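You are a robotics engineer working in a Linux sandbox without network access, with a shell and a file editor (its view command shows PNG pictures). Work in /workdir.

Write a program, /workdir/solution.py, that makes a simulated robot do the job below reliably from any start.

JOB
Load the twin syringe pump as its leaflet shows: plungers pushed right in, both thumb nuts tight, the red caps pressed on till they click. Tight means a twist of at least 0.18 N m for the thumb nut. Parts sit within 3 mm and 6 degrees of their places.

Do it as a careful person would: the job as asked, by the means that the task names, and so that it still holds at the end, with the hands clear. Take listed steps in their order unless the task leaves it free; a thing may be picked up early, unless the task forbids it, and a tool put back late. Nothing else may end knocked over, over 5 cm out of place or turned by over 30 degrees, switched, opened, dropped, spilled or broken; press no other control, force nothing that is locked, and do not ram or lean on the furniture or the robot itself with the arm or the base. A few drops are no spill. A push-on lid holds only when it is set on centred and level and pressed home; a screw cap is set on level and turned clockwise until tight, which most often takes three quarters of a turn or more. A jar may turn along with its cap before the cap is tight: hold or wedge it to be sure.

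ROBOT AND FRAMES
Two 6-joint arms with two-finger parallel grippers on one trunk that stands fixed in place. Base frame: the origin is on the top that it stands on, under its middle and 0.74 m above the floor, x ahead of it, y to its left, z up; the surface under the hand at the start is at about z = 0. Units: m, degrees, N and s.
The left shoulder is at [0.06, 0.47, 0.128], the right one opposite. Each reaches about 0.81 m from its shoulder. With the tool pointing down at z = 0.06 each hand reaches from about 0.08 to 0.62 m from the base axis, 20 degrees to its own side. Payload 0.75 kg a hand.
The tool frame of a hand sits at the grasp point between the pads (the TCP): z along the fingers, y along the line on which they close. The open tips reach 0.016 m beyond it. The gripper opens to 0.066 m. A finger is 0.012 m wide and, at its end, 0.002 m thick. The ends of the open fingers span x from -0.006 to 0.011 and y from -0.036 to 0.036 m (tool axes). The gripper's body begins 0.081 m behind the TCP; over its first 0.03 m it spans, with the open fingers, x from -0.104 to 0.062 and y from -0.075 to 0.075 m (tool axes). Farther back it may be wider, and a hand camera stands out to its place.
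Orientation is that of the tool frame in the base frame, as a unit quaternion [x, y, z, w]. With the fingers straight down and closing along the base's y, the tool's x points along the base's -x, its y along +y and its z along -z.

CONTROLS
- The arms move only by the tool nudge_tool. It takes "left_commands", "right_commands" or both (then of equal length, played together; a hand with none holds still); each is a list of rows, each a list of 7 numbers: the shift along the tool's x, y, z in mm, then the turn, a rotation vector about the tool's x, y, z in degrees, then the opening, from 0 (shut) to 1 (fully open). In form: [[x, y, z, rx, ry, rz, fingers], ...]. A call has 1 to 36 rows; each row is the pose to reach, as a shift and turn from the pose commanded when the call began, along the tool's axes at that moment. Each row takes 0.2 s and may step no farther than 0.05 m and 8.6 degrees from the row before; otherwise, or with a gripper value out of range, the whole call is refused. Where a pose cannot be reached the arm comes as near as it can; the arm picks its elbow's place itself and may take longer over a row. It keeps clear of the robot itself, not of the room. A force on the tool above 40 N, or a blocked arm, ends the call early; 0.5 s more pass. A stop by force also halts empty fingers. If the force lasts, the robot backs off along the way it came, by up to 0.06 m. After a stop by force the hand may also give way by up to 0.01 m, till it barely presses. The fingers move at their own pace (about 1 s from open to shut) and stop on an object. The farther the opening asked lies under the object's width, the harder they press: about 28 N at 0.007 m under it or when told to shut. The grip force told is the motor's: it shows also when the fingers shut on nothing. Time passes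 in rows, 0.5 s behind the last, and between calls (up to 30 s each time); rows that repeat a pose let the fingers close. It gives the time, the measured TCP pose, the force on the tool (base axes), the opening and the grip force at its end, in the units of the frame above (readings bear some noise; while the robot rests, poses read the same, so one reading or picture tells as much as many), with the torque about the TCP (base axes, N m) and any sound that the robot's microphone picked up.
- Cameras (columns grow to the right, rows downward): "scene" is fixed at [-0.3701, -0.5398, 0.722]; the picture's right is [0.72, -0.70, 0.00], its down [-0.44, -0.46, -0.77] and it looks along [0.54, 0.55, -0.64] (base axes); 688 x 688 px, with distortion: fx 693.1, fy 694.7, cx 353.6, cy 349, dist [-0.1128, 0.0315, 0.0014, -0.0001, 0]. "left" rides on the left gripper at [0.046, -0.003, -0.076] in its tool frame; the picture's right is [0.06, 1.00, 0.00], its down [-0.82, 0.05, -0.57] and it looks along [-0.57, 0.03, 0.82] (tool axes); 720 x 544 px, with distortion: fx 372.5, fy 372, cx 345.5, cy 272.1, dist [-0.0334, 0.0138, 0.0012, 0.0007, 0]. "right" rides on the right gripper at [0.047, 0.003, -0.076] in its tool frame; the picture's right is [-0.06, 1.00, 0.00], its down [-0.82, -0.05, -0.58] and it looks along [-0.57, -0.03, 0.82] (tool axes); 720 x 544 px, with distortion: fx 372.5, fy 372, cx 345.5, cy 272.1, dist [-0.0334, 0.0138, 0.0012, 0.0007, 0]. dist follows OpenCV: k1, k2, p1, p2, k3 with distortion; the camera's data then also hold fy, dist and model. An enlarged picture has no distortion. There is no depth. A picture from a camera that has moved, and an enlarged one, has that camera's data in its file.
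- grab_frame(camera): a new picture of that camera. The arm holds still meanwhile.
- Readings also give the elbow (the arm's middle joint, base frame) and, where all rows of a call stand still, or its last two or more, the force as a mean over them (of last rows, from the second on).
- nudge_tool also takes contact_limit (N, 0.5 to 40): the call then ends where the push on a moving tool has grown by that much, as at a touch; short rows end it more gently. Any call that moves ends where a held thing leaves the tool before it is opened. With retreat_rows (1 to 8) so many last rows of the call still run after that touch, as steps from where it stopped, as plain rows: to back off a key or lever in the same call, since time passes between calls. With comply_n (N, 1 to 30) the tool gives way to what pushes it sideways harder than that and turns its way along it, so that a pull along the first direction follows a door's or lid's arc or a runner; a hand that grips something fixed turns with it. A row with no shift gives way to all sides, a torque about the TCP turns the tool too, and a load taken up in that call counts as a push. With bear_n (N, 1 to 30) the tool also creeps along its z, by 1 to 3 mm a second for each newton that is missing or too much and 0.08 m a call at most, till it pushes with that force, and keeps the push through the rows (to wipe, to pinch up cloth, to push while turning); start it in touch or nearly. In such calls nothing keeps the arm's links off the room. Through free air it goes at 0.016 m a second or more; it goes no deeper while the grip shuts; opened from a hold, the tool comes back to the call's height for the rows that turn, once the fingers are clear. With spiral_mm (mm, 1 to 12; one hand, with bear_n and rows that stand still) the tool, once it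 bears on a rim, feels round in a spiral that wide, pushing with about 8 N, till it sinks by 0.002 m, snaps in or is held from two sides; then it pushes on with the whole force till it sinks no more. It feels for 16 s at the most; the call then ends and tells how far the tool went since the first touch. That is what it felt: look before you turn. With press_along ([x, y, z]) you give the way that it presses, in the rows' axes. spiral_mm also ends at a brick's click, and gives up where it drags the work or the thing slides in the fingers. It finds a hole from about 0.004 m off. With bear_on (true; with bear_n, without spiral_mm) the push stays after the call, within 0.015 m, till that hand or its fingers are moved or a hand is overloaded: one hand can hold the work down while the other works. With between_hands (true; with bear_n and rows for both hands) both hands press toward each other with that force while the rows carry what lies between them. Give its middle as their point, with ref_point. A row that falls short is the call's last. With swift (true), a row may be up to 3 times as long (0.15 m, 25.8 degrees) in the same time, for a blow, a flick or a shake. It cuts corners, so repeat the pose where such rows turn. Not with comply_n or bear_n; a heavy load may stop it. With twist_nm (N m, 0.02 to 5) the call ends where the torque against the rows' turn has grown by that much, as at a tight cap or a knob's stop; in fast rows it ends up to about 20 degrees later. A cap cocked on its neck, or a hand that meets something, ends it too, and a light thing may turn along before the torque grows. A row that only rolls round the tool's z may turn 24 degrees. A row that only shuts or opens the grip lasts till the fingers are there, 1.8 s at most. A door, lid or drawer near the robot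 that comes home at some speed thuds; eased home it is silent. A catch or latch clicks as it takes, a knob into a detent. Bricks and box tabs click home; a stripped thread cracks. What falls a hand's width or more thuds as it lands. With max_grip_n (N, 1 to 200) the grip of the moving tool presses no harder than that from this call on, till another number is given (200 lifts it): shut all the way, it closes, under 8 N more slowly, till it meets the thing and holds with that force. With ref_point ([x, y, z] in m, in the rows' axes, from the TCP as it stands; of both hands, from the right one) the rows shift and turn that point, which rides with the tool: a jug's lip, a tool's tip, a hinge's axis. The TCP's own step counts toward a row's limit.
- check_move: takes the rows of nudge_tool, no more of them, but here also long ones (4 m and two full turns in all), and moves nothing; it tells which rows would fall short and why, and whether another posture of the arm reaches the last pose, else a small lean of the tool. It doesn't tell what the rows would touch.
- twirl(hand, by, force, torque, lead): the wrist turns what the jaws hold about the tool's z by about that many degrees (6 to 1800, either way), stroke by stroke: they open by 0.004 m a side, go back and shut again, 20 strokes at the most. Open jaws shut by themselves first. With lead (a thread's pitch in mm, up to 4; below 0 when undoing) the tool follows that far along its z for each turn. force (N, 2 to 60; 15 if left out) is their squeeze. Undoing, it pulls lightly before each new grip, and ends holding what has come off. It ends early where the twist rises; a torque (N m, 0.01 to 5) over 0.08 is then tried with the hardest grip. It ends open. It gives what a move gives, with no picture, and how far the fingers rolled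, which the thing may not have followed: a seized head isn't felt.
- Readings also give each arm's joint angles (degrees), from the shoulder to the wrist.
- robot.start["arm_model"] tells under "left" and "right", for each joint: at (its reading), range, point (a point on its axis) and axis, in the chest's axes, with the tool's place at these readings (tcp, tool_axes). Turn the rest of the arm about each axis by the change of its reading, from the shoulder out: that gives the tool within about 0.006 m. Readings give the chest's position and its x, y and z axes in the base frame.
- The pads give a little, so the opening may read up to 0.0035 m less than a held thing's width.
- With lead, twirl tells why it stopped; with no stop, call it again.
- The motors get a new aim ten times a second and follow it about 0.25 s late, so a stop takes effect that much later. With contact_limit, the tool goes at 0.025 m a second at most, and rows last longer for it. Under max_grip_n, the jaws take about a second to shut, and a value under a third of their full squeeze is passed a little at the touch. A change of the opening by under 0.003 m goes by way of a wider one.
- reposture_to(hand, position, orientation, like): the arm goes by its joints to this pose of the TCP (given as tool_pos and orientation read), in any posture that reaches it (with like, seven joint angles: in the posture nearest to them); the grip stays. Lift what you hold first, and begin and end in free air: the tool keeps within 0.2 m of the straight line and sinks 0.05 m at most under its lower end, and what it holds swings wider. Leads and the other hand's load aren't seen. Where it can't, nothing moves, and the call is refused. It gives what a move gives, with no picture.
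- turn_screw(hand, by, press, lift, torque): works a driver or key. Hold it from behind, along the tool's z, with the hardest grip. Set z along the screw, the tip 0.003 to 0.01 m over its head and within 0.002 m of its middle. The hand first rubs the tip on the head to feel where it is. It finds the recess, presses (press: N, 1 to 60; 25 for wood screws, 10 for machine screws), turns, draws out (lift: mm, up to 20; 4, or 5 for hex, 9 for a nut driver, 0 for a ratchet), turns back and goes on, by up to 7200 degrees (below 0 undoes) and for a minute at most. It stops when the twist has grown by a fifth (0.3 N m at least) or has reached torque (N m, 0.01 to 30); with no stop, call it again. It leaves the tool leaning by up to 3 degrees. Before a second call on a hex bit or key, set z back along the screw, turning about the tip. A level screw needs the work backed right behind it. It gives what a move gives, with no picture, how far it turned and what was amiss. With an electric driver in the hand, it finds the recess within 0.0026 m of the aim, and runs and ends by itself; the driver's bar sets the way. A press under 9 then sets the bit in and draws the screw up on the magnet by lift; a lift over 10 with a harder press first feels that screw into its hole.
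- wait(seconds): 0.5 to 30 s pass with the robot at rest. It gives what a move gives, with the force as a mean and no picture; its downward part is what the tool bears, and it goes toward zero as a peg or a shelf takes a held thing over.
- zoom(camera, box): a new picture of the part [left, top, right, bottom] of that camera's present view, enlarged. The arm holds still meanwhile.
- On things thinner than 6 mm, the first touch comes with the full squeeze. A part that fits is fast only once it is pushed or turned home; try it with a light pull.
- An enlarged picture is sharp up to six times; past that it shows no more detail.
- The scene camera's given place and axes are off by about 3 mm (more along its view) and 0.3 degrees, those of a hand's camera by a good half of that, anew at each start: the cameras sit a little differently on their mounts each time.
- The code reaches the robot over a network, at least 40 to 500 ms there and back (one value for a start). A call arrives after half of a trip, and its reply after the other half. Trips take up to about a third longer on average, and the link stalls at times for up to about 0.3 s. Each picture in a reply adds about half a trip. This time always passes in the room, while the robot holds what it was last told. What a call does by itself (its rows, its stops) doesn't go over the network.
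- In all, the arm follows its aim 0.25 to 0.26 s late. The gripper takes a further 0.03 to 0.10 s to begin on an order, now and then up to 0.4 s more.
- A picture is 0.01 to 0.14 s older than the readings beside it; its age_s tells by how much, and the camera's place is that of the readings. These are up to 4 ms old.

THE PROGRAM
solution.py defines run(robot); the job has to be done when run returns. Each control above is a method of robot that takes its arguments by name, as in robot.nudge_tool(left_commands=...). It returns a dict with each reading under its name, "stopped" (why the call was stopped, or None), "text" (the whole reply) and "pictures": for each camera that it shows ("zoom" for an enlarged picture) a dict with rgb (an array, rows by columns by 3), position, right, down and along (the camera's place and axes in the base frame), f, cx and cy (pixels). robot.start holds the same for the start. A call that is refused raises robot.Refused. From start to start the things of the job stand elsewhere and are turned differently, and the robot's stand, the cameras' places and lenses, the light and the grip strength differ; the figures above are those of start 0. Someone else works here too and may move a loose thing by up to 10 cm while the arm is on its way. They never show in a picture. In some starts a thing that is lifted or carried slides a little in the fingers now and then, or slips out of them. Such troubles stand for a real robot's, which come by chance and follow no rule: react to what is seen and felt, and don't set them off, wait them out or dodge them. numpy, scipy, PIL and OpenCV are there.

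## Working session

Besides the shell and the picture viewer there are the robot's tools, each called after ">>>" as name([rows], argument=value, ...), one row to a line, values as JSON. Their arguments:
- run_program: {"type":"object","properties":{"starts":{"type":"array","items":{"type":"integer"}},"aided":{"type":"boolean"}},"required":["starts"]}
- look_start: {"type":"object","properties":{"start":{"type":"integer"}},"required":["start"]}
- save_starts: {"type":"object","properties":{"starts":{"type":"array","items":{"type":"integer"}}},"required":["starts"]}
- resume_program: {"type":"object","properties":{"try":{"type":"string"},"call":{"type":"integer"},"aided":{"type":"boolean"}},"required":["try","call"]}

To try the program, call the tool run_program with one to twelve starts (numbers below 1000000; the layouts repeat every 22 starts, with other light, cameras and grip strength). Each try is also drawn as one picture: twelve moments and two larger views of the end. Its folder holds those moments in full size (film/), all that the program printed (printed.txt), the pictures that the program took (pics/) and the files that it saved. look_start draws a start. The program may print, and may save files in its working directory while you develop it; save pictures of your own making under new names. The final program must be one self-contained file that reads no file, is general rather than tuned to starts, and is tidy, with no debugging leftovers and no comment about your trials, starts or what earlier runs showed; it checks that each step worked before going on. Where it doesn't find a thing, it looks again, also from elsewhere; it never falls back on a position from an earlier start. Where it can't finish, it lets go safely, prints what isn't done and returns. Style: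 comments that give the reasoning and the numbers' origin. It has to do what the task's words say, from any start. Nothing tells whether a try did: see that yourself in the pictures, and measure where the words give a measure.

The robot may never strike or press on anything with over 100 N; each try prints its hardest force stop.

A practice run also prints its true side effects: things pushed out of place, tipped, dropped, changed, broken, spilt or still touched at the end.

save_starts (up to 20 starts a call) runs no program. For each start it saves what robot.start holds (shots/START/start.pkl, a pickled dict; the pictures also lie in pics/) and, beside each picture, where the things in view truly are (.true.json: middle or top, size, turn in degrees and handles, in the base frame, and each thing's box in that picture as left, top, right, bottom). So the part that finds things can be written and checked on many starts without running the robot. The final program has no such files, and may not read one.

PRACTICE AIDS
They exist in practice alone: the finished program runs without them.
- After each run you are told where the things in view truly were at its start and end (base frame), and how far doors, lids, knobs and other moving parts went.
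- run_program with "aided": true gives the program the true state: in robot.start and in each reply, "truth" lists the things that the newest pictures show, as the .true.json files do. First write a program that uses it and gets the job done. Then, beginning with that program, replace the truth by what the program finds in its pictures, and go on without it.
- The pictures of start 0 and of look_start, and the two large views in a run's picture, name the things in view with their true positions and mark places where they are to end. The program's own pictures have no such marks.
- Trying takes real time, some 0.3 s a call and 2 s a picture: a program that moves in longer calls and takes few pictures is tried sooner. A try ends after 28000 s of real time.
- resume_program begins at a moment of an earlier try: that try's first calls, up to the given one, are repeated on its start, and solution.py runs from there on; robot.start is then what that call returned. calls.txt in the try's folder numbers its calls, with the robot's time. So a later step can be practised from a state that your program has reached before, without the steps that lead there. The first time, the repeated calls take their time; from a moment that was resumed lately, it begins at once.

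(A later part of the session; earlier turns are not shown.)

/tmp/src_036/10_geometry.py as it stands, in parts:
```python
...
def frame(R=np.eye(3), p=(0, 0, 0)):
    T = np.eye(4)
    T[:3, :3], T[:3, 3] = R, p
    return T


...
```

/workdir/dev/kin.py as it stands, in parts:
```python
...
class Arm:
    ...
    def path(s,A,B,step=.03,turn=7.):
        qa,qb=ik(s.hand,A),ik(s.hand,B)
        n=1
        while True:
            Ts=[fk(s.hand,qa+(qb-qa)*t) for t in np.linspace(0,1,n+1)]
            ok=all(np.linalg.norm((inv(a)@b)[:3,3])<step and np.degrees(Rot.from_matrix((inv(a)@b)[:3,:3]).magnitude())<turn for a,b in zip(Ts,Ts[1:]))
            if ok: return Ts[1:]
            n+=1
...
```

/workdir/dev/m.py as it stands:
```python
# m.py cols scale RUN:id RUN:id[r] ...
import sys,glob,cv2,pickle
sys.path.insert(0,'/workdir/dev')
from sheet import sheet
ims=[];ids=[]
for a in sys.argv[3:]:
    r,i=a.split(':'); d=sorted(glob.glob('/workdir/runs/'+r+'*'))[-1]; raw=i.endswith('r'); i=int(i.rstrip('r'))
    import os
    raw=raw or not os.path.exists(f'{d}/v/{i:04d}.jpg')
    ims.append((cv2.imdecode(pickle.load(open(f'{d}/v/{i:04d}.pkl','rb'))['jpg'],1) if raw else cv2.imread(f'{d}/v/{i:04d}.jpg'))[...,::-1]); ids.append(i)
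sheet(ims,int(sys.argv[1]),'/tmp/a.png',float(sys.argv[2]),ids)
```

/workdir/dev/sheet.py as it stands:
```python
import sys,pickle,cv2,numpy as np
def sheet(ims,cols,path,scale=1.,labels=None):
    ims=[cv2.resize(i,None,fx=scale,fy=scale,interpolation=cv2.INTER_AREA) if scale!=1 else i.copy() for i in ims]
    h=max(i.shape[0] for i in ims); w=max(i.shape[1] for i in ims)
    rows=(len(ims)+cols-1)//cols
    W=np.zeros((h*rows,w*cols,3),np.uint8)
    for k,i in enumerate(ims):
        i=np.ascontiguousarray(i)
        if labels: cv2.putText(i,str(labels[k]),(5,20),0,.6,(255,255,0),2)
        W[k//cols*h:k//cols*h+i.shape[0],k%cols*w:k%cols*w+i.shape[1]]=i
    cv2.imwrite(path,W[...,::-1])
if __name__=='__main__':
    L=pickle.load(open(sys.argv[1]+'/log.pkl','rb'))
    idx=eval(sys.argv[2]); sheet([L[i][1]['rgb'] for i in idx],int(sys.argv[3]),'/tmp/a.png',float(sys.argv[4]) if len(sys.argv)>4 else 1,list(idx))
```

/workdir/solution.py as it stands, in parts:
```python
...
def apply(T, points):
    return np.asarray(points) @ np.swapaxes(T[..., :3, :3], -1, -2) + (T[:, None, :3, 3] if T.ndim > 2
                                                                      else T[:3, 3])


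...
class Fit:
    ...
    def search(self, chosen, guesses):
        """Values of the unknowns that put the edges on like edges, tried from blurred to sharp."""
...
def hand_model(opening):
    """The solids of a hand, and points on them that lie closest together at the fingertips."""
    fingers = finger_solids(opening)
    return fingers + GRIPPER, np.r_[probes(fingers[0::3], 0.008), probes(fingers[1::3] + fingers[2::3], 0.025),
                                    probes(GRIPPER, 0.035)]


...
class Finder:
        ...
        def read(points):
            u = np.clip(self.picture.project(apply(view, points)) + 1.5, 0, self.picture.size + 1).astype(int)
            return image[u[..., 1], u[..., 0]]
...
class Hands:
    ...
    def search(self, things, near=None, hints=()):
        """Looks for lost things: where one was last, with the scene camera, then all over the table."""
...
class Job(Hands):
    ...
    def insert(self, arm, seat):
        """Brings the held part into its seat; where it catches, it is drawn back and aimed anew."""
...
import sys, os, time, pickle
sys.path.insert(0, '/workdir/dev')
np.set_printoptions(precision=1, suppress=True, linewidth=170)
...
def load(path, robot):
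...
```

```bash
cd /workdir; cat > /tmp/p2.py <<'E'
import sys,pickle,re,numpy as np
sys.path.insert(0,'/workdir'); 
from solution import *
from scipy.optimize import least_squares
np.set_printoptions(precision=1,suppress=True,linewidth=200)
BAD=pickle.load(open('/tmp/bad.pkl','rb'))
P=np.array([b[0] for b in BAD]); Q=np.array([b[1] for b in BAD])
keep=np.hypot(*P[:,:2,3].T)<.26; P=P[keep];Q=Q[keep]; print(len(P))
def cyl(p,r,h):
    a=np.hypot(p[...,0],p[...,1])-r; b=p[...,2]-h
    return np.where((a>0)&(b>0),np.hypot(a,b),np.maximum(a,b))
def caps(p,z0,z1): return np.hypot(np.hypot(p[...,0],p[...,1]),p[...,2]-np.clip(p[...,2],z0,z1))
_,pts=hand_model(.066)
def rep(n,f,x):
    r=least_squares(f,x,loss='soft_l1',f_scale=.003,diff_step=1e-3); print(n,r.x*1e3,np.percentile(r.fun,[0,5,25,50,75,95,100])*1e3); return r
rep('sphere+hand',lambda x:(np.linalg.norm(apply(P,pts)-[0,0,x[0]],axis=2)-x[1]).min(1),[.04,.11])
rep('2sphere+hand',lambda x:np.minimum((np.linalg.norm(apply(P,pts)-[0,0,x[0]],axis=2)-x[1]).min(1),(np.linalg.norm(apply(P,pts)-[0,0,x[2]],axis=2)-x[3]).min(1)),[.03,.11,.12,.06])
ax=np.outer(np.linspace(.016,-.2,28),Z)
rep('sphere+axis',lambda x:(np.linalg.norm(apply(P,ax)-[0,0,x[0]],axis=2)-np.interp(-ax[:,2],[-.016,.03,.08,.14,.2],x[1:])).min(1),[.04,.13,.14,.16,.16,.15])
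def f(x):
    hs=np.array([[0,x[4],x[5]],[0,-x[4],x[5]],[x[7],0,x[8]],[x[10],0,x[11]],[0,x[13],x[14]],[0,-x[13],x[14]]]); rs=np.array([x[6],x[6],x[9],x[12],x[15],x[15]])
    p=apply(P,hs); return (np.minimum(cyl(p,x[0],x[1]),cyl(p,x[2],x[3]))-rs).min(1)
r=rep('cyl+spheres',f,[.1,.07,.06,.14,.03,0,.015,.04,-.09,.04,-.06,-.11,.04,.04,-.08,.04])
r=rep('cyl+hand',lambda x:np.minimum(cyl(apply(P,pts),x[0],x[1]),cyl(apply(P,pts),x[2],x[3])).min(1),[.105,.07,.06,.14])
p=apply(P,pts); c=np.minimum(cyl(p,*r.x[:2]),cyl(p,*r.x[2:])); k=c.argmin(1)
for i in np.argsort(r.fun)[::6]: print('%.0f'%(r.fun[i]*1e3),pts[k[i]]*1e3,p[i,k[i]]*1e3,Q[i].round())
E
python /tmp/p2.py
```

```text
359
sphere+hand [ 27.1 113.4] [-29.4 -16.8  -6.9   0.6   5.8  18.7  37.9]
2sphere+hand [ 18.2 116.3 200.6  17.6] [-25.7 -14.9  -6.4   0.2   5.5  12.4  24.6]
sphere+axis [ 27.5 126.4 163.7 189.1 157.  150. ] [-35.2 -24.6  -8.5   0.1   8.3  16.4  32.7]
cyl+spheres [ 176.9  144.4  119.7  216.7   29.4  -15.6  -42.3   27.5  -88.6  -34.7  -58.6 -105.3  -22.8   36.8  -76.1  -29.6] [-23.2 -12.4  -4.3  -0.1   4.6  11.4  23. ]
cyl+hand [111.1  77.9  59.4 137.2] [-21.7 -13.2  -5.5  -0.1   4.4  14.   35.3]
-22 [ 22.  -72.8 -38. ] [ 35.9   8.2 115.5] [ 25. -76. 159.   0.  68.  67.]
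-15 [  6.  -72.8 -38. ] [43.  85.4 55.2] [ 63. -17. 154.  -0.  47.  86.]
-15 [ 68. -22. -84.] [ 44.5   5.5 116.2] [ 30. -64. 166.   0.  55.   4.]
-13 [  68.  -22. -105.] [ 33.7  30.3 124. ] [ 60. -60. 167.   0.  46.   6.]
-12 [ -2.  -34.4  16. ] [92.9 33.5  5.2] [ 18.  15. 138.  -8.  79. 172.]
-12 [ 10.6 -39.6   3.3] [ 41.4 -19.2 125.6] [-11. -78. 152.  -0.  88.  60.]
-10 [ 68. -22. -84.] [-26.9 -33.5 126.9] [-108.  -65.  164.   -0.   58.    6.]
-9 [ 22.   72.8 -38. ] [93.3 41.  62.6] [ 21. -20. 154.   0.  47. -69.]
-8 [ 42.  77. -75.] [-65.7  78.9  67.6] [  92.  -40.  169.   59.   33. -117.]
-8 [ 42.  77. -75.] [73.3 72.3 62. ] [  24.  -24.  162.   51.   38. -127.]
-8 [-108.  -32.  -85.] [83.2 61.5 63.4] [ 31. -15. 155.  49.  57.  77.]
-7 [ 22.  -72.8 -38. ] [104.1  -1.   22. ] [ -9.  -4. 153.  32.  68. -36.]
-7 [ 14.2  35.9 -14.4] [ 25.8 101.2  66.7] [ 58. -32. 156.   0.  65. -16.]
-6 [ 68. -22. -84.] [46.4 84.5 71.6] [ 86. -31. 167. -44.  31.  61.]
-6 [-108.   32.  -85.] [30.9 43.7 92.6] [  31.  -35.  161.  -25.   50. -112.]
-5 [  3.  -34.4  16. ] [ 29.  101.6  41.4] [ 66.  20. 133.   7.  87.  63.]
-5 [ 13.2 -44.8  -9.3] [ 51.1  18.  128.8] [-15. -33. 149.  19.  95.  18.]
-5 [ -2.  -34.4  16. ] [63.  85.6 10.7] [ 75.   9. 142. -18.  77. 175.]
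-4 [ 22.  -72.8 -38. ] [102.8 -28.2  67.7] [  8. -10. 150.   0.  57.  40.]
-4 [-10.   72.8 -38. ] [ 36.1  22.1 133.1] [ 86. -59. 155. -33.  92. -28.]
-4 [-2.  34.4 16. ] [107.1  -6.9  31.2] [  -4.   -1.  142.    8.   78. -171.]
-4 [ -2.  -34.4  16. ] [107.1 -10.2  33.4] [  5.   2. 141.  -9.  75. 121.]
-3 [ 25.   72.8 -64. ] [106.2   4.7  75.2] [  -8.  -49.  167.   39.   35. -132.]
-2 [-22.8 -58.4 -42. ] [107.4  17.   74.2] [-37. -13. 157.  43.  65.  56.]
-2 [ 14.5  47.4 -15.7] [108.9   5.8  72.8] [ -2. -18. 148.  -0.  64. -61.]
-2 [  7.9  50.  -22. ] [ 17.8 107.8  76. ] [ 83. -15. 147.   0.  64. -86.]
-2 [ 8.  32.9 16. ] [  26.1 -105.5   76.4] [ -60.   -1.  137.    0.   91. -140.]
-1 [-20.   72.8 -51. ] [100.5 -44.9  74.3] [ -34.  -24.  155.   33.   57. -174.]
-1 [ 22.   72.8 -38. ] [106.2  24.3  77.1] [-18. -41. 161.   0.  50. -25.]
-0 [ 8.  34.4 16. ] [ 22.   54.8 110.4] [ 69. -26. 144.  -1.  91. -69.]
-0 [ 14.5 -47.4 -15.7] [108.5  23.3  75.5] [ 20. -29. 152.  -0.  61.  54.]
0 [-11.1  44.8  -9.3] [  28.2 -107.6   72.5] [ -63.  -44.  157.   -0.   59. -135.]
1 [ 3.  34.4 16. ] [-33.2  49.3 137.7] [ 86. -35. 143.   1. 109.  20.]
1 [-10.  -72.8 -38. ] [75.2 82.6 77.5] [ 35. -25. 153.   0.  50. 117.]
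1 [13.2 44.8 -9.3] [-47.9  36.4 136.3] [157. -50. 148. -17.  97.  16.]
1 [  8.  -32.9  16. ] [56.9 96.5 56. ] [ 75.  12. 133.   0.  91.  17.]
1 [ 68.   0. -63.] [-25.6  99.9  79.3] [135. -18. 158. -47.  68.  86.]
2 [ 11.9 -42.2  -3. ] [110.5 -19.   79.5] [  5. -40. 153.   0.  64.  34.]
2 [13.2 44.8 -9.3] [ 52.3 100.5  75. ] [ 66. -31. 152.   0.  62. -83.]
3 [ 15.8 -50.  -22. ] [69.1 90.4 76.8] [ 70. -23. 151.   2.  66.  23.]
3 [ 9.3 37.   9.7] [64.4 94.4 41.9] [ 87.  -8. 147. -24.  82.  34.]
3 [-8.8 42.2 -3. ] [ 80.2 -81.7  73.6] [ -32.  -16.  145.   -0.   73. -139.]
4 [ 8.  34.4 16. ] [ 82.7 -79.5  64.4] [ -53.   14.  130.    9.   91. -101.]
4 [ -2.  -34.4  16. ] [105.9  45.   33.8] [ 15.   7. 138.  -0.  77. 122.]
4 [  8.  -32.9  16. ] [71.1 90.7 63.8] [ 66.  -4. 139.   0.  84.  18.]
4 [ 15.8 -50.  -22. ] [108.5 -39.6  78.5] [-13.  -9. 144.  -0.  68.  57.]
5 [ 22.   72.8 -38. ] [-58.4 -84.3  82.6] [-167.  -26.  156.   45.   79. -165.]
5 [13.2 44.8 -9.3] [96.1 65.1 79. ] [ 29. -23. 147.   0.  65. -62.]
5 [-20.   72.8 -51. ] [ 79.8 -83.8  80.8] [ -34.  -28.  155.   14.   51. -160.]
6 [ 8.  32.9 16. ] [101.2  58.3  49.7] [ 38. -10. 143. -12.  84.  28.]
6 [13.2 44.8 -9.3] [81.1 84.2 79.6] [ 45. -39. 153.   0.  58. -72.]
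6 [-10.  -72.8 -38. ] [96.6 47.4 84.4] [ 11. -39. 157.  -0.  49. 121.]
8 [ 15.8  50.  -22. ] [96.9 68.1 79.6] [ 32. -36. 155.  -0.  53. -65.]
9 [-22.8  58.4 -42. ] [ 62.1 -89.4  86.5] [-25. -17. 152. -35.  67. -56.]
10 [ 14.5 -47.4 -15.7] [-55.6 107.4  78.3] [128. -12. 143.  -6.  68.  72.]
11 [-13.4 -47.4 -15.7] [-63.9 102.7  82.5] [113. -19. 145.  -0.  66. 128.]
13 [ 68. -22. -63.] [-90.1 -85.4  69.3] [-135.  -26.  159.    6.   30.    5.]
14 [-15.7 -50.  -22. ] [-55.6 110.   85.6] [119. -37. 153.   0.  55. 103.]
19 [ -2.  -32.9  16. ] [ 77.9  -6.6 140.4] [ -7. -44. 141.   0. 108. -91.]
25 [ -2.  -32.9  16. ] [ 65.1  52.8 142.5] [ 60. -46. 141.  -5. 108. -75.]
```

```bash
cd /workdir; cat > /tmp/p3.py <<'E'
import sys,pickle,re,numpy as np
sys.path.insert(0,'/workdir'); 
from solution import *
def cyl(p,r,h):
    a=np.hypot(p[...,0],p[...,1])-r; b=p[...,2]-h
    return np.where((a>0)&(b>0),np.hypot(a,b),np.maximum(a,b))
t=open('/workdir/runs/037_start8/replies.txt').read()
for b in t.split('--- ')[1:]:
    if "robot's body" in b:
        g=lambda k:np.array(eval(re.search('right_'+k+r': (.*)',b).group(1)))
        P=frame(Rotation.from_quat(g('orientation')).as_matrix(),g('tool_pos')-[.06,-.47,0])
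        o=[]
        for op in (float(g('opening')),.066):
            p=apply(P,hand_model(op)[1]); c=np.minimum(cyl(p,.111,.078),cyl(p,.06,.137)); o+=[round(op,3),round(c.min()*1e3),hand_model(op)[1][c.argmin()]*1e3]
        print(b.split()[0],o)
E
python /tmp/p3.py; sed -n 1,161p src/10_geometry.py | grep -n "def \|^class "
```

```text
117 [0.033, -1, array([ 15.8, -33.4, -22. ]), 0.066, -12, array([ 13.2, -44.8,  -9.3])]
121 [0.033, 0, array([ 15.8, -33.4, -22. ]), 0.066, -11, array([ 13.2, -44.8,  -9.3])]
124 [0.033, 1, array([ 15.8, -33.4, -22. ]), 0.066, -12, array([ 14.5, -47.4, -15.7])]
149 [0.021, -3, array([ 22. , -50.6, -38. ]), 0.066, -6, array([  6. , -72.8, -38. ])]
172 [0.033, 0, array([  6. , -56.1, -38. ]), 0.066, -12, array([ 15.8, -50. , -22. ])]
175 [0.033, 1, array([-10. , -56.2, -38. ]), 0.066, -11, array([ 15.8, -50. , -22. ])]
196 [0.033, -1, array([ 14.5, -30.8, -15.7]), 0.066, -12, array([ 11.9, -42.2,  -3. ])]
199 [0.033, -1, array([ 13.2, -28.2,  -9.3]), 0.066, -13, array([ 11.9, -42.2,  -3. ])]
202 [0.033, -1, array([ 11.9, -25.5,  -3. ]), 0.066, -14, array([ 10.6, -39.6,   3.3])]
220 [0.033, 6, array([  6. , -56.4, -38. ]), 0.066, -6, array([ 15.8, -50. , -22. ])]
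221 [0.033, 6, array([  6. , -56.4, -38. ]), 0.066, -6, array([ 15.8, -50. , -22. ])]
224 [0.032, -5, array([ 11.9, -25.4,  -3. ]), 0.066, -15, array([  9.3, -37. ,   9.7])]
227 [0.032, 12, array([ -2. , -17.3,  16. ]), 0.066, 9, array([ -2. , -34.4,  16. ])]
234 [0.041, -4, array([ 22. , -60.6, -38. ]), 0.066, -9, array([  6. , -72.8, -38. ])]
235 [0.041, -4, array([ 22. , -60.2, -38. ]), 0.066, -9, array([  6. , -72.8, -38. ])]
19:def rot(axis, degrees):
23:def frame(R=np.eye(3), p=(0, 0, 0)):
29:def shift(p):
33:def spin(axis, degrees):
37:def inv(T):
41:def apply(T, points):
46:def skew(v):
50:def from_twist(twist):
61:def step_between(A, B):
67:def between(A, B, share):
72:def adjoint(T):
78:def apart(A, B):
84:def unit(v):
88:def angle(a, b):
92:def turn_onto(a, b):
97:def heading(v):
101:def spread(mm, degrees):
106:class Solid:
109:    def __init__(self, paint, *rings):
134:    def pierce(self, origin, rays):
143:    def distance(self, points):
148:def rectangle(x0, x1, y0, y1, z):
152:def box(paint, x0, x1, y0, y1, z0, z1):
156:def turned(paint, profile, axis='y', at=(0, 0), sides=32):
```

```bash
cd /workdir; grep -n "look" runs/037_start8/log.txt | sed -n 1,14p | cut -c1-150; python dev/m.py 2 0.9 037_start8:116 037_start8:120r 037_start8:260 037_start8:9r
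```

```text
2:[9] look scene  cam [0. 0. 0. 0. 0. 0.] 0.0s
15:[10] look scene pump 0.78/236 board 0.78/435 cam [ 1.  -1.6 -0.5  0.2  0.   0. ] 0.4s
77:[13] look right pump 0.85/245 board 0.88/315 cam [-13.7  -6.3  -5.7   2.    1.5  -1. ] 1.4s
79:[13] look right barre 0.82/70 cam [-0.2  0.  -0.1  0.   0.   0. ] 0.5s
81:[13] look right barre 0.78/57 cam [-0.2  0.  -0.1  0.   0.   0. ] 0.5s
83:[13] look right plung 0.80/92 cam [-0. -0. -0.  0.  0. -0.] 0.3s
84:[16] look right pump 0.89/102 board 0.84/284 cam [ 2.5  0.6  1.  -0.   0.1  0.2] 0.2s
86:[16] look right plung 0.80/97 cam [ 0.  -0.  -0.1 -0.  -0.  -0. ] 0.1s
87:[19] look right pump 0.84/22 board 0.86/386 cam [-2.1 -0.9 -1.3  0.1 -0.5 -0.1] 0.2s
89:[19] look right clamp 0.97/97 cam [-0.  -0.1  0.  -0.  -0.  -0. ] 0.1s
91:[19] look right cap 0.88/22 cam [-2.2 -0.3 -0.  -0.  -0.   0. ] 0.2s
93:[20] look right cap 0.93/83 cam [-1.  0. -0.  0. -0.  0.] 0.1s
96:[20] look right cap 0.90/22 cam [-0.1  0.   0.   0.  -0.  -0. ] 0.3s
98:[21] look right cap 0.92/95 cam [-0.5 -0.2 -0.1  0.1  0.  -0. ] 0.1s
```

View /tmp/a.png

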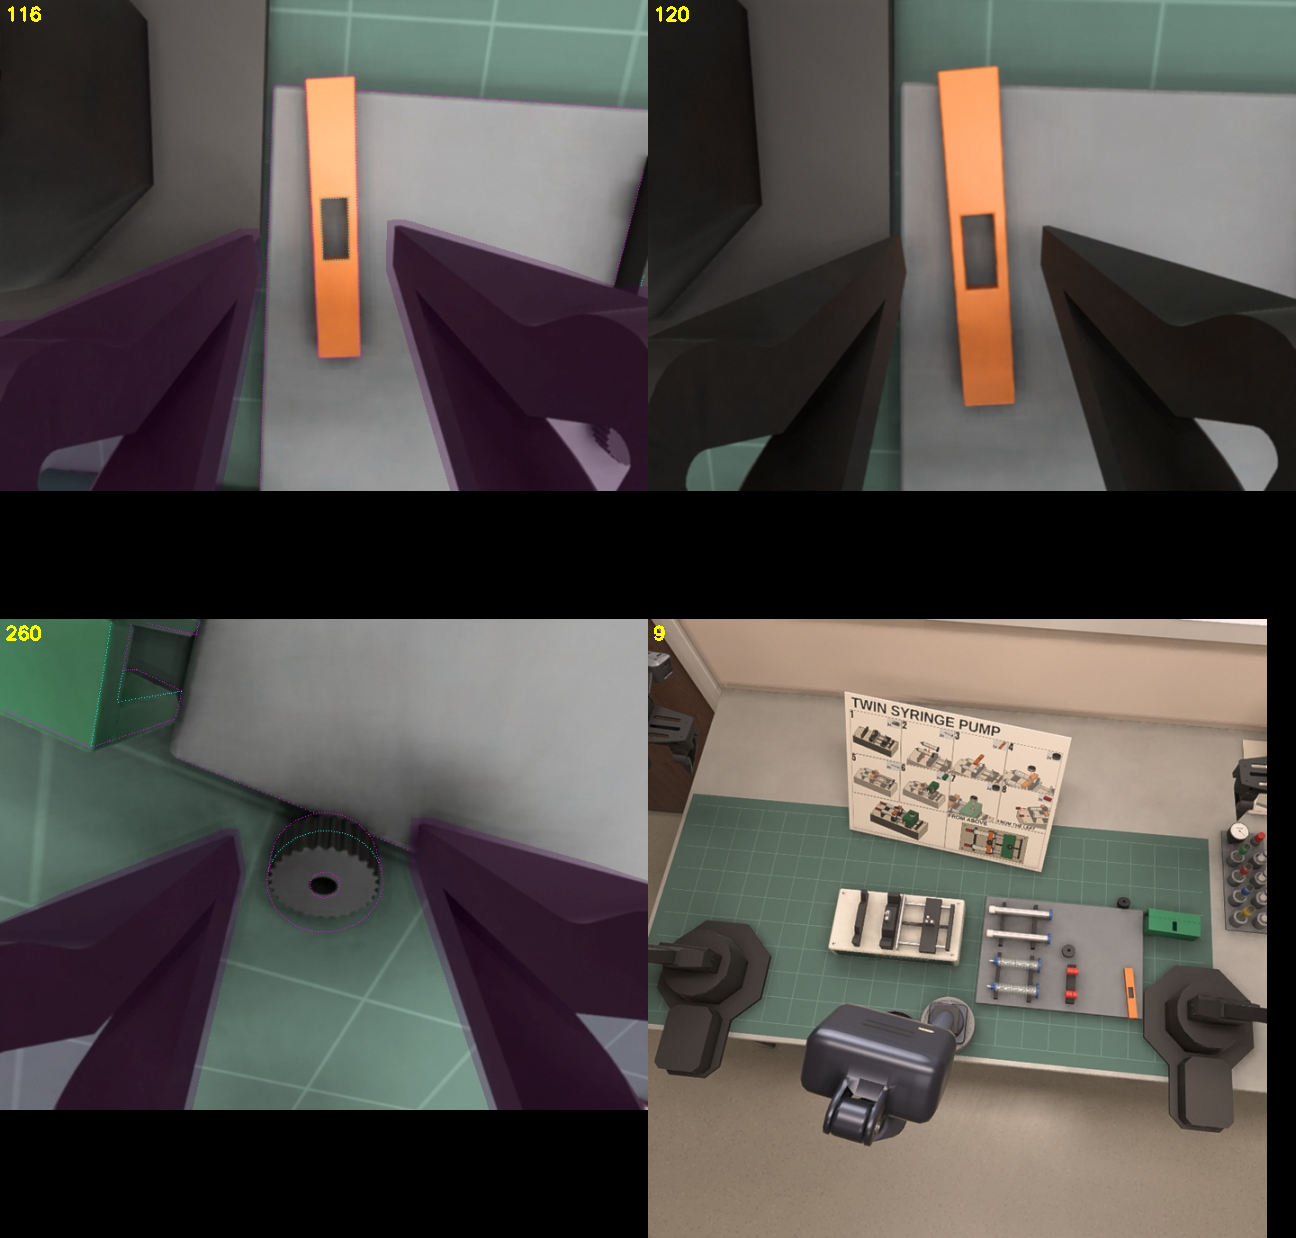

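```bash
cd /workdir; cat src/30_vision.py src/35_belief.py; cat dev/off.py dev/bench.py dev/sub.py; sed -n 100,161p src/10_geometry.py
```

```text
# ----------------------------------------------------------------------------------------------
# Vision: the models' edges are projected into a picture and pulled onto the edges found there.
# ----------------------------------------------------------------------------------------------

# Brightness and two colour differences. Shading changes brightness most, so colour counts more.
CHANNELS = np.array([[.33, .33, .33], [1.5, -1.5, 0], [-.75, -.75, 1.5]], np.float32)
COLOURS = np.array([CHANNELS @ (rgb or (0, 0, 0)) for rgb in PAINTS.values()])
PLAIN = np.array([rgb is not None for rgb in PAINTS.values()])
PAINT_INDEX = {paint: i for i, paint in enumerate(PAINTS)}


class Picture:
    """An enlarged picture: these have no distortion, so a pinhole camera describes them."""

    def __init__(self, shot):
        self.rgb = np.asarray(shot['rgb'])
        self.f, self.centre = float(shot['f']), np.array([shot['cx'], shot['cy']], float)
        axes = np.array([shot['right'], shot['down'], shot['along']], float).T
        self.given = frame(Rotation.from_matrix(axes).as_matrix(), shot['position'])
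        self.size = np.array(self.rgb.shape[1::-1])
        # Scaled so that the picture's bright parts are about as bright as the paints' table has it.
        exposure = 0.75 / max(np.percentile(self.rgb[::8, ::8], 90), 40)
        self.channels = self.rgb.astype(np.float32) @ CHANNELS.T * np.float32(exposure)
        self.hidden = np.zeros(self.rgb.shape[:2], np.uint8)

    def project(self, points):
        return points[..., :2] / np.maximum(points[..., 2:], 1e-3) * self.f + self.centre

    def rays(self, pixels):
        return np.c_[(pixels - self.centre) / self.f, np.ones(len(pixels))]

    def silhouette(self, solids, pose):
        mask = np.zeros(self.rgb.shape[:2], np.uint8)
        for solid in solids:
            points = apply(pose, solid.corners)
            if points[:, 2].min() > 0.002:
                hull = cv2.convexHull(np.clip(self.project(points), -3e4, 3e4).astype(np.int32))
                cv2.fillConvexPoly(mask, hull, 1)
        return mask

    def hide(self, solids, pose, margin):
        grown = cv2.dilate(self.silhouette(solids, pose), np.ones((2 * margin + 1,) * 2, np.uint8))
        self.hidden |= grown

    def shows(self, pixels, margin=4):
        inside = np.all((pixels > margin) & (pixels < self.size - 1 - margin), -1)
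        u = np.clip(pixels, 0, self.size - 1).astype(int)
        return inside & (self.hidden[u[..., 1], u[..., 0]] == 0)

    def takes_in(self, shape, pose):
        """Whether any of a shape at this pose (camera's frame) may lie in the picture."""
        points = apply(pose, shape.corners)
        pixels = self.project(points[points[:, 2] > 0.01])
        return len(pixels) > 0 and np.all((pixels.max(0) > 0) & (pixels.min(0) < self.size))

    def slopes(self, blur):
        """Steps of the channels along columns and rows, on a grid half the blur (px) wide."""
        cell = blur / 2
        small = cv2.resize(self.channels, None, fx=1 / cell, fy=1 / cell,
                           interpolation=cv2.INTER_AREA)
        small = cv2.GaussianBlur(small, (0, 0), 1.2)
        steps = np.dstack([cv2.Sobel(small, cv2.CV_32F, 1, 0), cv2.Sobel(small, cv2.CV_32F, 0, 1)])
        hidden = cv2.resize(self.hidden, small.shape[1::-1], interpolation=cv2.INTER_NEAREST)
        steps[cv2.dilate(hidden, np.ones((3, 3), np.uint8)) > 0] = 0
        steps[[0, -1]] = steps[:, [0, -1]] = 0
        return steps / 2, cell


def cast(picture, placed, pixels):
    """Depth, paint and surface normal of what the models put at these pixels."""
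    depth = np.full(len(pixels), np.inf)
    paint, normal = np.full(len(pixels), PAINT_INDEX['mat']), np.zeros((len(pixels), 3))
    rays = picture.rays(pixels)
    for solids, pose in placed:
        R, origin = pose[:3, :3], inv(pose)[:3, 3]
        for solid in solids:
            outline = picture.project(apply(pose, solid.corners))
            near = np.flatnonzero(np.all((pixels >= outline.min(0)) & (pixels <= outline.max(0)), 1))
            if len(near):
                reach, face = solid.pierce(origin, rays[near] @ R)
                nearer = reach < depth[near]
                hit = near[nearer]
                depth[hit], paint[hit] = reach[nearer], PAINT_INDEX[solid.paint]
                normal[hit] = solid.normals[face[nearer]] @ R.T
    return depth, paint, normal


def edge_points(picture, solids, pose, gap, reach):
    """Points about gap px apart on a model's outlines and creases, with their directions."""
    eye = inv(pose)[:3, 3]
    ends = []
    for solid in solids:
        facing = (solid.normals @ eye > solid.offsets)[solid.sides].sum(1)
        ends.append(solid.corners[solid.edges[(facing == 1) | (facing == 2) & solid.sharp]])
    ends = np.concatenate(ends)
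    ends = ends[apply(pose, ends)[:, :, 2].min(1) > 0.01]
    a, b = picture.project(apply(pose, ends)).transpose(1, 0, 2)
    length = np.linalg.norm(b - a, axis=1)
    run = np.r_[0, np.cumsum(np.minimum(length, 2000))]
    marks = np.arange(gap / 2, run[-1], gap)
    edge = np.searchsorted(run, marks) - 1
    along = ends[edge, 1] - ends[edge, 0]
    points = ends[edge, 0] + along * ((marks - run[edge]) / np.diff(run)[edge])[:, None]
    pixels = picture.project(apply(pose, points))
    keep = np.all((pixels > -reach) & (pixels < picture.size + reach), 1)
    return points[keep], unit(b - a)[edge[keep]] @ [[0, 1], [-1, 0]]


class Edges:
    """Visible edge points of the chosen models, each with the change of colour expected across."""

    def __init__(self, picture, placed, chosen, gap=7.0, reach=0):
        found = [edge_points(picture, *placed[i], gap, reach) for i in chosen]
        body = np.concatenate([np.full(len(p), i) for i, (p, _) in zip(chosen, found)])
        points, across = (np.concatenate(a) for a in zip(*found))
        seen = np.concatenate([apply(placed[i][1], p) for i, (p, _) in zip(chosen, found)])
        u = picture.project(seen)
        depth, paint, normal = cast(picture, placed, np.r_[u, u - 2 * across, u + 2 * across])
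        _, before, after = paint.reshape(3, -1)
        bend = (normal[len(u):2 * len(u)] * normal[2 * len(u):]).sum(1)
        change = COLOURS[after] - COLOURS[before]
        signed = PLAIN[before] & PLAIN[after] & (np.linalg.norm(change, axis=1) > 0.12)
        keep = (depth[:len(u)] > seen[:, 2] - 0.4 * MM) & ((before != after) | (bend < 0.85))
        if not reach:
            keep &= picture.shows(u)
        self.body, self.points, self.across = body[keep], points[keep], across[keep]
        self.change, self.signed = unit(change[keep]), signed[keep]
        # Creases and shiny steel may show or not, as the light has it: they count less.
        self.weight = np.where(self.signed, 1.0, 0.3)
        # A knurl's teeth stand 0.45 mm to either side of its model's outline.
        knurl, hole = ((before == PAINT_INDEX[p]) | (after == PAINT_INDEX[p]) for p in ('knurled', 'black'))
        self.ripple = ((knurl & ~hole) * 0.45 * MM * picture.f / seen[:, 2])[keep]

    def peaks(self, picture, pixels, reach):
        """The three clearest edges across each point: their offsets (px) and strengths (0 to 1)."""
        steps = np.arange(-reach - 2, reach + 3)
        along = self.across @ [[0, 1], [-1, 0]]
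        profile = 0
        for side in (-1.5, 0, 1.5):
            u = (pixels + side * along)[:, None] + steps[:, None] * self.across[:, None]
            profile = profile + cv2.remap(picture.channels, u.astype(np.float32), None,
                                          cv2.INTER_LINEAR, borderMode=cv2.BORDER_REPLICATE) / 3
        step = profile[:, 2:] - profile[:, :-2]
        step = np.where(self.signed[:, None], np.einsum('nkc,nc->nk', step, self.change),
                        np.linalg.norm(step * [1, .5, .5], axis=2))
        a, b, c = step[:, :-2], step[:, 1:-1], step[:, 2:]
        offset = steps[2:-2] + 0.5 * (a - c) / np.minimum(a - 2 * b + c, -1e-9)
        height = np.where((b > a) & (b >= c) & (b > 0), b, 0)
        best = np.argsort(-height, 1)[:, :3]
        offset, height = (np.take_along_axis(v, best, 1) for v in (offset, height))
        # Grain and texture grow with brightness; a weak peak beside a strong one is its echo.
        faint = 0.012 + 0.055 * profile[:, reach - 1:reach + 6, 0].mean(1, keepdims=True)
        strength = height ** 2 / (height ** 2 + faint ** 2) * np.sqrt(height / (height[:, :1] + 1e-9))
        return np.where(height > 0, offset, 0), strength


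class Fit:
    """Corrects the poses of the models in a picture, held by what was known before.

    `things` lists (solids, pose in the camera's frame). The unknowns z are scaled to be standard
    normal beforehand, and moves[i] @ z is the twist that corrects thing i.
    """

    def __init__(self, picture, things, moves):
        self.picture, self.things, self.moves = picture, things, moves
        self.identity = np.eye(moves.shape[2])
        self.z, self.covariance = np.zeros(moves.shape[2]), self.identity
        self.support, self.count = np.zeros(len(things)), np.zeros(len(things))

    def placed(self):
        corrections = from_twist(self.moves @ self.z)
        return [(solids, pose @ T) for (solids, pose), T in zip(self.things, corrections)]

    def linearise(self, edges):
        """The edge points' pixels, and how these move with the unknowns."""
        seen, moves = np.zeros((len(edges.body), 3)), np.zeros((len(edges.body), 3, len(self.z)))
        for i, (_, pose) in enumerate(self.placed()):
            mine = edges.body == i
            points = edges.points[mine]
            seen[mine] = apply(pose, points)
            moves[mine] = pose[:3, :3] @ (self.moves[i, :3] - skew(points) @ self.moves[i, 3:])
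        depth = np.maximum(seen[:, 2], 1e-3)[:, None, None]
        flow = (moves[:, :2] - seen[:, :2, None] / depth * moves[:, 2:]) * self.picture.f / depth
        return self.picture.project(seen), flow

    def pixels(self, edges, pick, tries):
        """Where the picked edge points fall for each of many values of the unknowns."""
        seen = np.zeros((len(tries), len(pick), 3), np.float32)
        for i in np.unique(edges.body[pick]):
            mine = edges.body[pick] == i
            poses = self.things[i][1] @ from_twist(tries @ self.moves[i].T)
            seen[:, mine] = apply(poses, edges.points[pick[mine]])
        return self.picture.project(seen)

    def search(self, chosen, guesses):
        """Values of the unknowns that put the edges on like edges, tried from blurred to sharp."""
        rng = np.random.default_rng(0)
        edges = Edges(self.picture, self.placed(), chosen, 6.0, reach=80)
        if len(edges.body) < 8:
            return []
        # A small thing gets more than its share of the points.
        share = edges.weight / np.sqrt(np.bincount(edges.body)[edges.body])
        pick = rng.choice(len(share), min(len(share), 260), False, share / share.sum())
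        across, signed, weight = edges.across[pick], edges.signed[pick], edges.weight[pick]
        change = np.where(signed[:, None], edges.change[pick], X)
        wanted = np.c_[change * across[:, :1], change * across[:, 1:]].astype(np.float32)
        flow = self.linearise(edges)[1][pick]
        motion = np.einsum('nak,nal->kl', flow, flow) / len(pick)
        blur = float(np.clip(np.sqrt(np.trace(motion)) / 4, 3, 14))
        kept, doubt = self.z[None], self.identity * 1.5
        while True:
            noise = rng.standard_normal((len(kept), 1800 // len(kept), len(self.z)))
            noise[:, 0] = 0
            tries = (kept[:, None] + noise @ np.linalg.cholesky(doubt).T).reshape(-1, len(self.z))
            slopes, cell = self.picture.slopes(blur)
            u = (self.pixels(edges, pick, tries) + 0.5) / cell
            u = np.clip(u, 0, np.array(slopes.shape[1::-1]) - 1).astype(int)
            step = np.einsum('hnc,nc->hn', slopes[u[..., 1], u[..., 0]], wanted)
            step = np.where(signed, step, np.abs(step))
            score = (step / (np.abs(step) + 0.15)) @ weight / weight.sum() - 0.002 * (tries ** 2).sum(1)
            last = blur <= 3
            tries, kept = tries[np.argsort(-score)[:400]], []
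            while len(tries) and len(kept) < (guesses if last else 15):
                kept.append(tries[0])
                away = tries - tries[0]
                tries = tries[((away @ motion) * away).sum(1) > (7 if last else blur) ** 2]
            if last:
                return kept
            kept = np.array(kept)
            doubt = np.linalg.inv(self.identity + motion / (0.55 * blur) ** 2)
            blur = max(blur / 1.6, 3)

    def refine(self, chosen, reaches=(16, 10, 4)):
        """Robust least squares on the distances across the edges; gives the share of them met.

        Parallel edges lie close together on these things, and some mix of them always fits. So
        each round starts from several places and keeps the one that meets the most edges.
        """
        rng = np.random.default_rng(0)
        self.support, self.count = np.zeros(len(self.things)), np.zeros(len(self.things))
        for reach in reaches:
            edges = Edges(self.picture, self.placed(), chosen)
            if len(edges.body) < 8:
                return 0.0
            pixels, flow = self.linearise(edges)
            slope = np.einsum('nak,na->nk', flow, edges.across)
            offsets, strength = edges.peaks(self.picture, pixels, reach)
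            doubt = np.linalg.inv(self.identity + slope.T @ slope / len(slope) / (reach / 5) ** 2)
            steps = rng.standard_normal((16 if reach > 6 else 1, len(self.z)))
            steps = steps @ np.linalg.cholesky(doubt).T
            steps[0] = 0

            def belief(width):
                misses = offsets - (steps @ slope.T)[..., None]
                return strength * np.exp(-0.5 * misses ** 2 / (width ** 2 + edges.ripple[:, None] ** 2))
            for width in np.geomspace(max(reach / 3, 2), 1.0, 7):
                beliefs = belief(width)
                aim = offsets[np.arange(len(offsets)), beliefs.argmax(2)]
                # Neighbouring points share their errors, so each counts as if 1.5 px off.
                weighted = slope.T * (beliefs.max(2) * edges.weight / (1.5 ** 2 + edges.ripple ** 2))[:, None]
                normal = weighted @ slope + self.identity
                steps = np.linalg.solve(normal, weighted @ aim[..., None] - self.z[:, None])[..., 0]
            met, ends = belief(1.5).max(2) * edges.weight, self.z + steps
            merit = met.sum(1) - 0.3 * (ends ** 2).sum(1)
            best = merit.argmax()
            self.z, self.covariance = ends[best], np.linalg.inv(normal[best])
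        self.count = np.bincount(edges.body, edges.weight, len(self.things))
        self.support = np.bincount(edges.body, met[best], len(self.things)) / (self.count + 1e-9)
        return merit[best] / (edges.weight.sum() + 10)

    def solve(self, chosen, good=0.72, guesses=4):
        """Refines from where the things were expected, then from a search's guesses till good."""
        def guessed():
            yield self.z
            self.z = np.zeros(len(self.z))
            yield from self.search(chosen, guesses)
        results = []
        for guess in guessed():
            self.z = guess
            results.append((self.refine(chosen), self.z, self.covariance, self.support, self.count))
            if results[-1][0] > good and self.support[self.count > 10].min(initial=1) > 0.6:
                break
        score, self.z, self.covariance, self.support, self.count = max(results, key=lambda r: r[0])
        return score
# ----------------------------------------------------------------------------------------------
# Belief: one Kalman filter holds the errors of both arms, of the cameras and of every pose.
# The arms truly lie degrees from their readings, so only what a picture shows of two things
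# together is exact; the filter's covariance carries that from one picture to the next move.
# ----------------------------------------------------------------------------------------------

class Belief:
    def __init__(self):
        self.covariance, self.members = np.zeros((0, 0)), []

    def enrol(self, member, size):
        self.members.append(member)
        self.covariance = np.pad(self.covariance, (0, size))
        return slice(len(self.covariance) - size, len(self.covariance))

    def reset(self, slot, doubt):
        self.covariance[slot] = self.covariance[:, slot] = 0
        self.covariance[slot, slot] = doubt

    def gain(self, slopes):
        """How the state follows the standard normal unknowns that span these functions of it."""
        variances, axes = np.linalg.eigh(slopes @ self.covariance @ slopes.T)
        open_ = variances > 1e-10
        return self.covariance @ slopes.T @ axes[:, open_] / np.sqrt(variances[open_])

    def correct(self, change):
        for member in self.members:
            member.correct(change[member.slot])

    def narrow(self, gain, remaining):
        self.covariance -= gain @ (np.eye(len(remaining)) - remaining) @ gain.T

    def observe(self, slope, surprise, noise):
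        """Takes in one number that is `surprise` more than the state predicts."""
        shared = self.covariance @ slope
        gain = shared / (slope @ shared + noise ** 2)
        self.correct(gain * surprise)
        self.covariance -= np.outer(gain, shared)


class Body:
    """An uncertain pose, in the base frame or in that of a parent: a hand, or the pump."""

    def __init__(self, belief, name, shape=None):
        self.belief, self.name, self.shape = belief, name, shape
        self.slot = belief.enrol(self, 6)
        self.local = self.parent = None

    @property
    def found(self):
        return self.local is not None and (self.parent is None or self.parent.found)

    def put(self, pose, doubt, parent=None):
        """Starts anew from this pose in the base frame; the doubt is in its own axes."""
        self.local, self.parent = inv(parent.pose()) @ pose if parent else pose, parent
        self.belief.reset(self.slot, doubt)

    def lose(self):
        self.local = self.parent = None

    def loosen(self, doubt):
        self.belief.covariance[self.slot, self.slot] += doubt

    def pose(self):
        return self.parent.pose() @ self.local if self.parent else self.local

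    def middle(self):
        return apply(self.pose(), self.shape.middle)

    def slope(self):
        """The twist of this pose for each unit of the filter's state."""
        slope = np.zeros((6, len(self.belief.covariance)))
        if self.parent:
            slope += adjoint(inv(self.local)) @ self.parent.slope()
        slope[:, self.slot] += np.eye(6)
        return slope

    def correct(self, change):
        if self.local is not None:
            self.local = self.local @ from_twist(change)


def lying(pose, slide, turn, rock=0.5):
    """The doubt of a pose that may slide (mm) and turn (degrees) on what bears it."""
    own = adjoint(frame(pose[:3, :3].T))
    return own @ spread([slide, slide, rock], [rock, rock, turn]) @ own.T
import glob,os
os.environ['OMP_NUM_THREADS']='1'
for f in sorted(glob.glob('/workdir/src/[0-9]*.py'))+['/workdir/dev/tail.py','/workdir/dev/x1.py']: exec(compile(open(f).read(),f,'exec'))
say=print
class NoRobot: start=None; Refused=Exception
def ck(run,n): return load(glob.glob(f'/workdir/runs/{run}*/ck/{n}.pkl')[0],Spy(NoRobot()))
# bench: refit a thing alone from perturbed starts, report support and error against the recorded pose
exec(open('/workdir/dev/flips.py').read())
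from sheet import sheet
def cases(runs,name,every=1,cond=lambda d,t:True):
    for fn in [f for r in runs for f in sorted(glob.glob(f'/workdir/runs/{r}*/v/*.pkl'))][::every]:
        d=pickle.load(open(fn,'rb'))
        if d['eye']=='scene': continue
        p=None
        for k,t in enumerate(d['things']):
            n,T,b,seen,par=t
            if n!=name or b is None or not cond(d,t): continue
            c=apply(T,SH[n].middle)
            if not .03<c[2]<.25: continue
            if p is None:
                p=Picture(dict(d['shot'],rgb=cv2.imdecode(d['jpg'],1)[...,::-1])); p.hide(finger_solids(d['opening']),inv(d['mount']),int(p.f/70))
            if not p.shows(p.project(c),20): continue
            others=[(SH[u[0]].solids,u[1]) for j,u in enumerate(d['things']) if j!=k and p.takes_in(SH[u[0]],u[1])]
            yield fn.split('/')[-3]+':'+fn[-8:-4],p,T,others,t,d
def refit(p,shape,T,others,sd=(2.5,1.5),solve=True):
    own=adjoint(shift(shape.middle))
    f=Fit(p,[(shape.solids,T)]+others,np.array([own@np.sqrt(spread(*sd))]+[np.zeros((6,6))]*len(others)))
    f.solve([0]) if solve else f.refine([0],(4,))
    return f
def crop(f,shape,size=200):
    im=draw(f,4); c=f.picture.project(apply(f.placed()[0][1],shape.middle)); r=int(max(np.ptp(f.picture.project(apply(f.placed()[0][1],shape.corners)),axis=0).max()*.7,30))
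    return cv2.resize(cv2.getRectSubPix(im,(2*r,2*r),tuple(map(float,c))),(size,size),interpolation=cv2.INTER_CUBIC)
def sub(f,a,b):
    f='/workdir/'+f
    s=open(f).read(); assert s.count(a)==1,(f,a,s.count(a)); open(f,'w').write(s.replace(a,b))

def spread(mm, degrees):
    """Covariance of a twist from standard deviations (one number, or one an axis)."""
    return np.diag(np.r_[np.ones(3) * mm * MM, np.radians(np.ones(3) * degrees)] ** 2)


class Solid:
    """A convex piece of a model, lofted through rings (mm) with equally many corners."""

    def __init__(self, paint, *rings):
        self.paint = paint
        self.corners = np.concatenate(rings) * MM
        n, layers = len(rings[0]), len(rings)
        faces = [list(range(n)), list(range(n * (layers - 1), n * layers))]
        for k, i in itertools.product(range(layers - 1), range(n)):
            j = (i + 1) % n
            faces.append([k * n + i, k * n + j, k * n + n + j, k * n + n + i])
        self.middle = self.corners.mean(0)
        self.radius = np.linalg.norm(self.corners - self.middle, axis=1).max()
        normals, offsets, sides = [], [], {}
        for f, face in enumerate(faces):
            p = self.corners[face]
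            normal = unit(np.cross(p - p[0], np.roll(p, -1, 0) - p[0]).sum(0) * 1e6)
            normal *= np.sign(normal @ (p.mean(0) - self.middle))
            normals.append(normal)
            offsets.append(normal @ p.mean(0))
            for edge in zip(face, face[1:] + face[:1]):
                sides.setdefault(tuple(sorted(edge)), []).append(f)
        self.normals, self.offsets = np.array(normals), np.array(offsets)
        self.edges, self.sides = np.array(list(sides)), np.array(list(sides.values()))
        # Faces that meet at under 35 degrees stand for a smooth surface: no line shows there.
        a, b = self.normals[self.sides.T]
        self.sharp = (a * b).sum(1) < np.cos(np.radians(35))

    def pierce(self, origin, rays):
        """How far along each ray the solid begins (inf for a miss), and at which face."""
        slope = rays @ self.normals.T
        slope[np.abs(slope) < 1e-12] = 1e-12
        reach = (self.offsets - self.normals @ origin) / slope
        entering = np.where(slope < 0, reach, -np.inf)
        first, last = entering.max(1), np.where(slope > 0, reach, np.inf).min(1)
        return np.where((first < last) & (first > 0), first, np.inf), entering.argmax(1)

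    def distance(self, points):
        """Distance from the solid (a lower bound near its edges); negative inside."""
        return (points @ self.normals.T - self.offsets).max(-1)


def rectangle(x0, x1, y0, y1, z):
    return np.array([[x0, y0, z], [x1, y0, z], [x1, y1, z], [x0, y1, z]], float)


def box(paint, x0, x1, y0, y1, z0, z1):
    return Solid(paint, rectangle(x0, x1, y0, y1, z0), rectangle(x0, x1, y0, y1, z1))


def turned(paint, profile, axis='y', at=(0, 0), sides=32):
    """A body of revolution; profile lists (place along the axis, radius)."""
    a = np.arange(sides) * 2 * np.pi / sides
    order = [0, 2, 1] if axis == 'y' else [0, 1, 2]
    return Solid(paint, *[np.c_[at[0] + r * np.cos(a), at[1] + r * np.sin(a), np.full(sides, h)]
                          [:, order] for h, r in profile])
```

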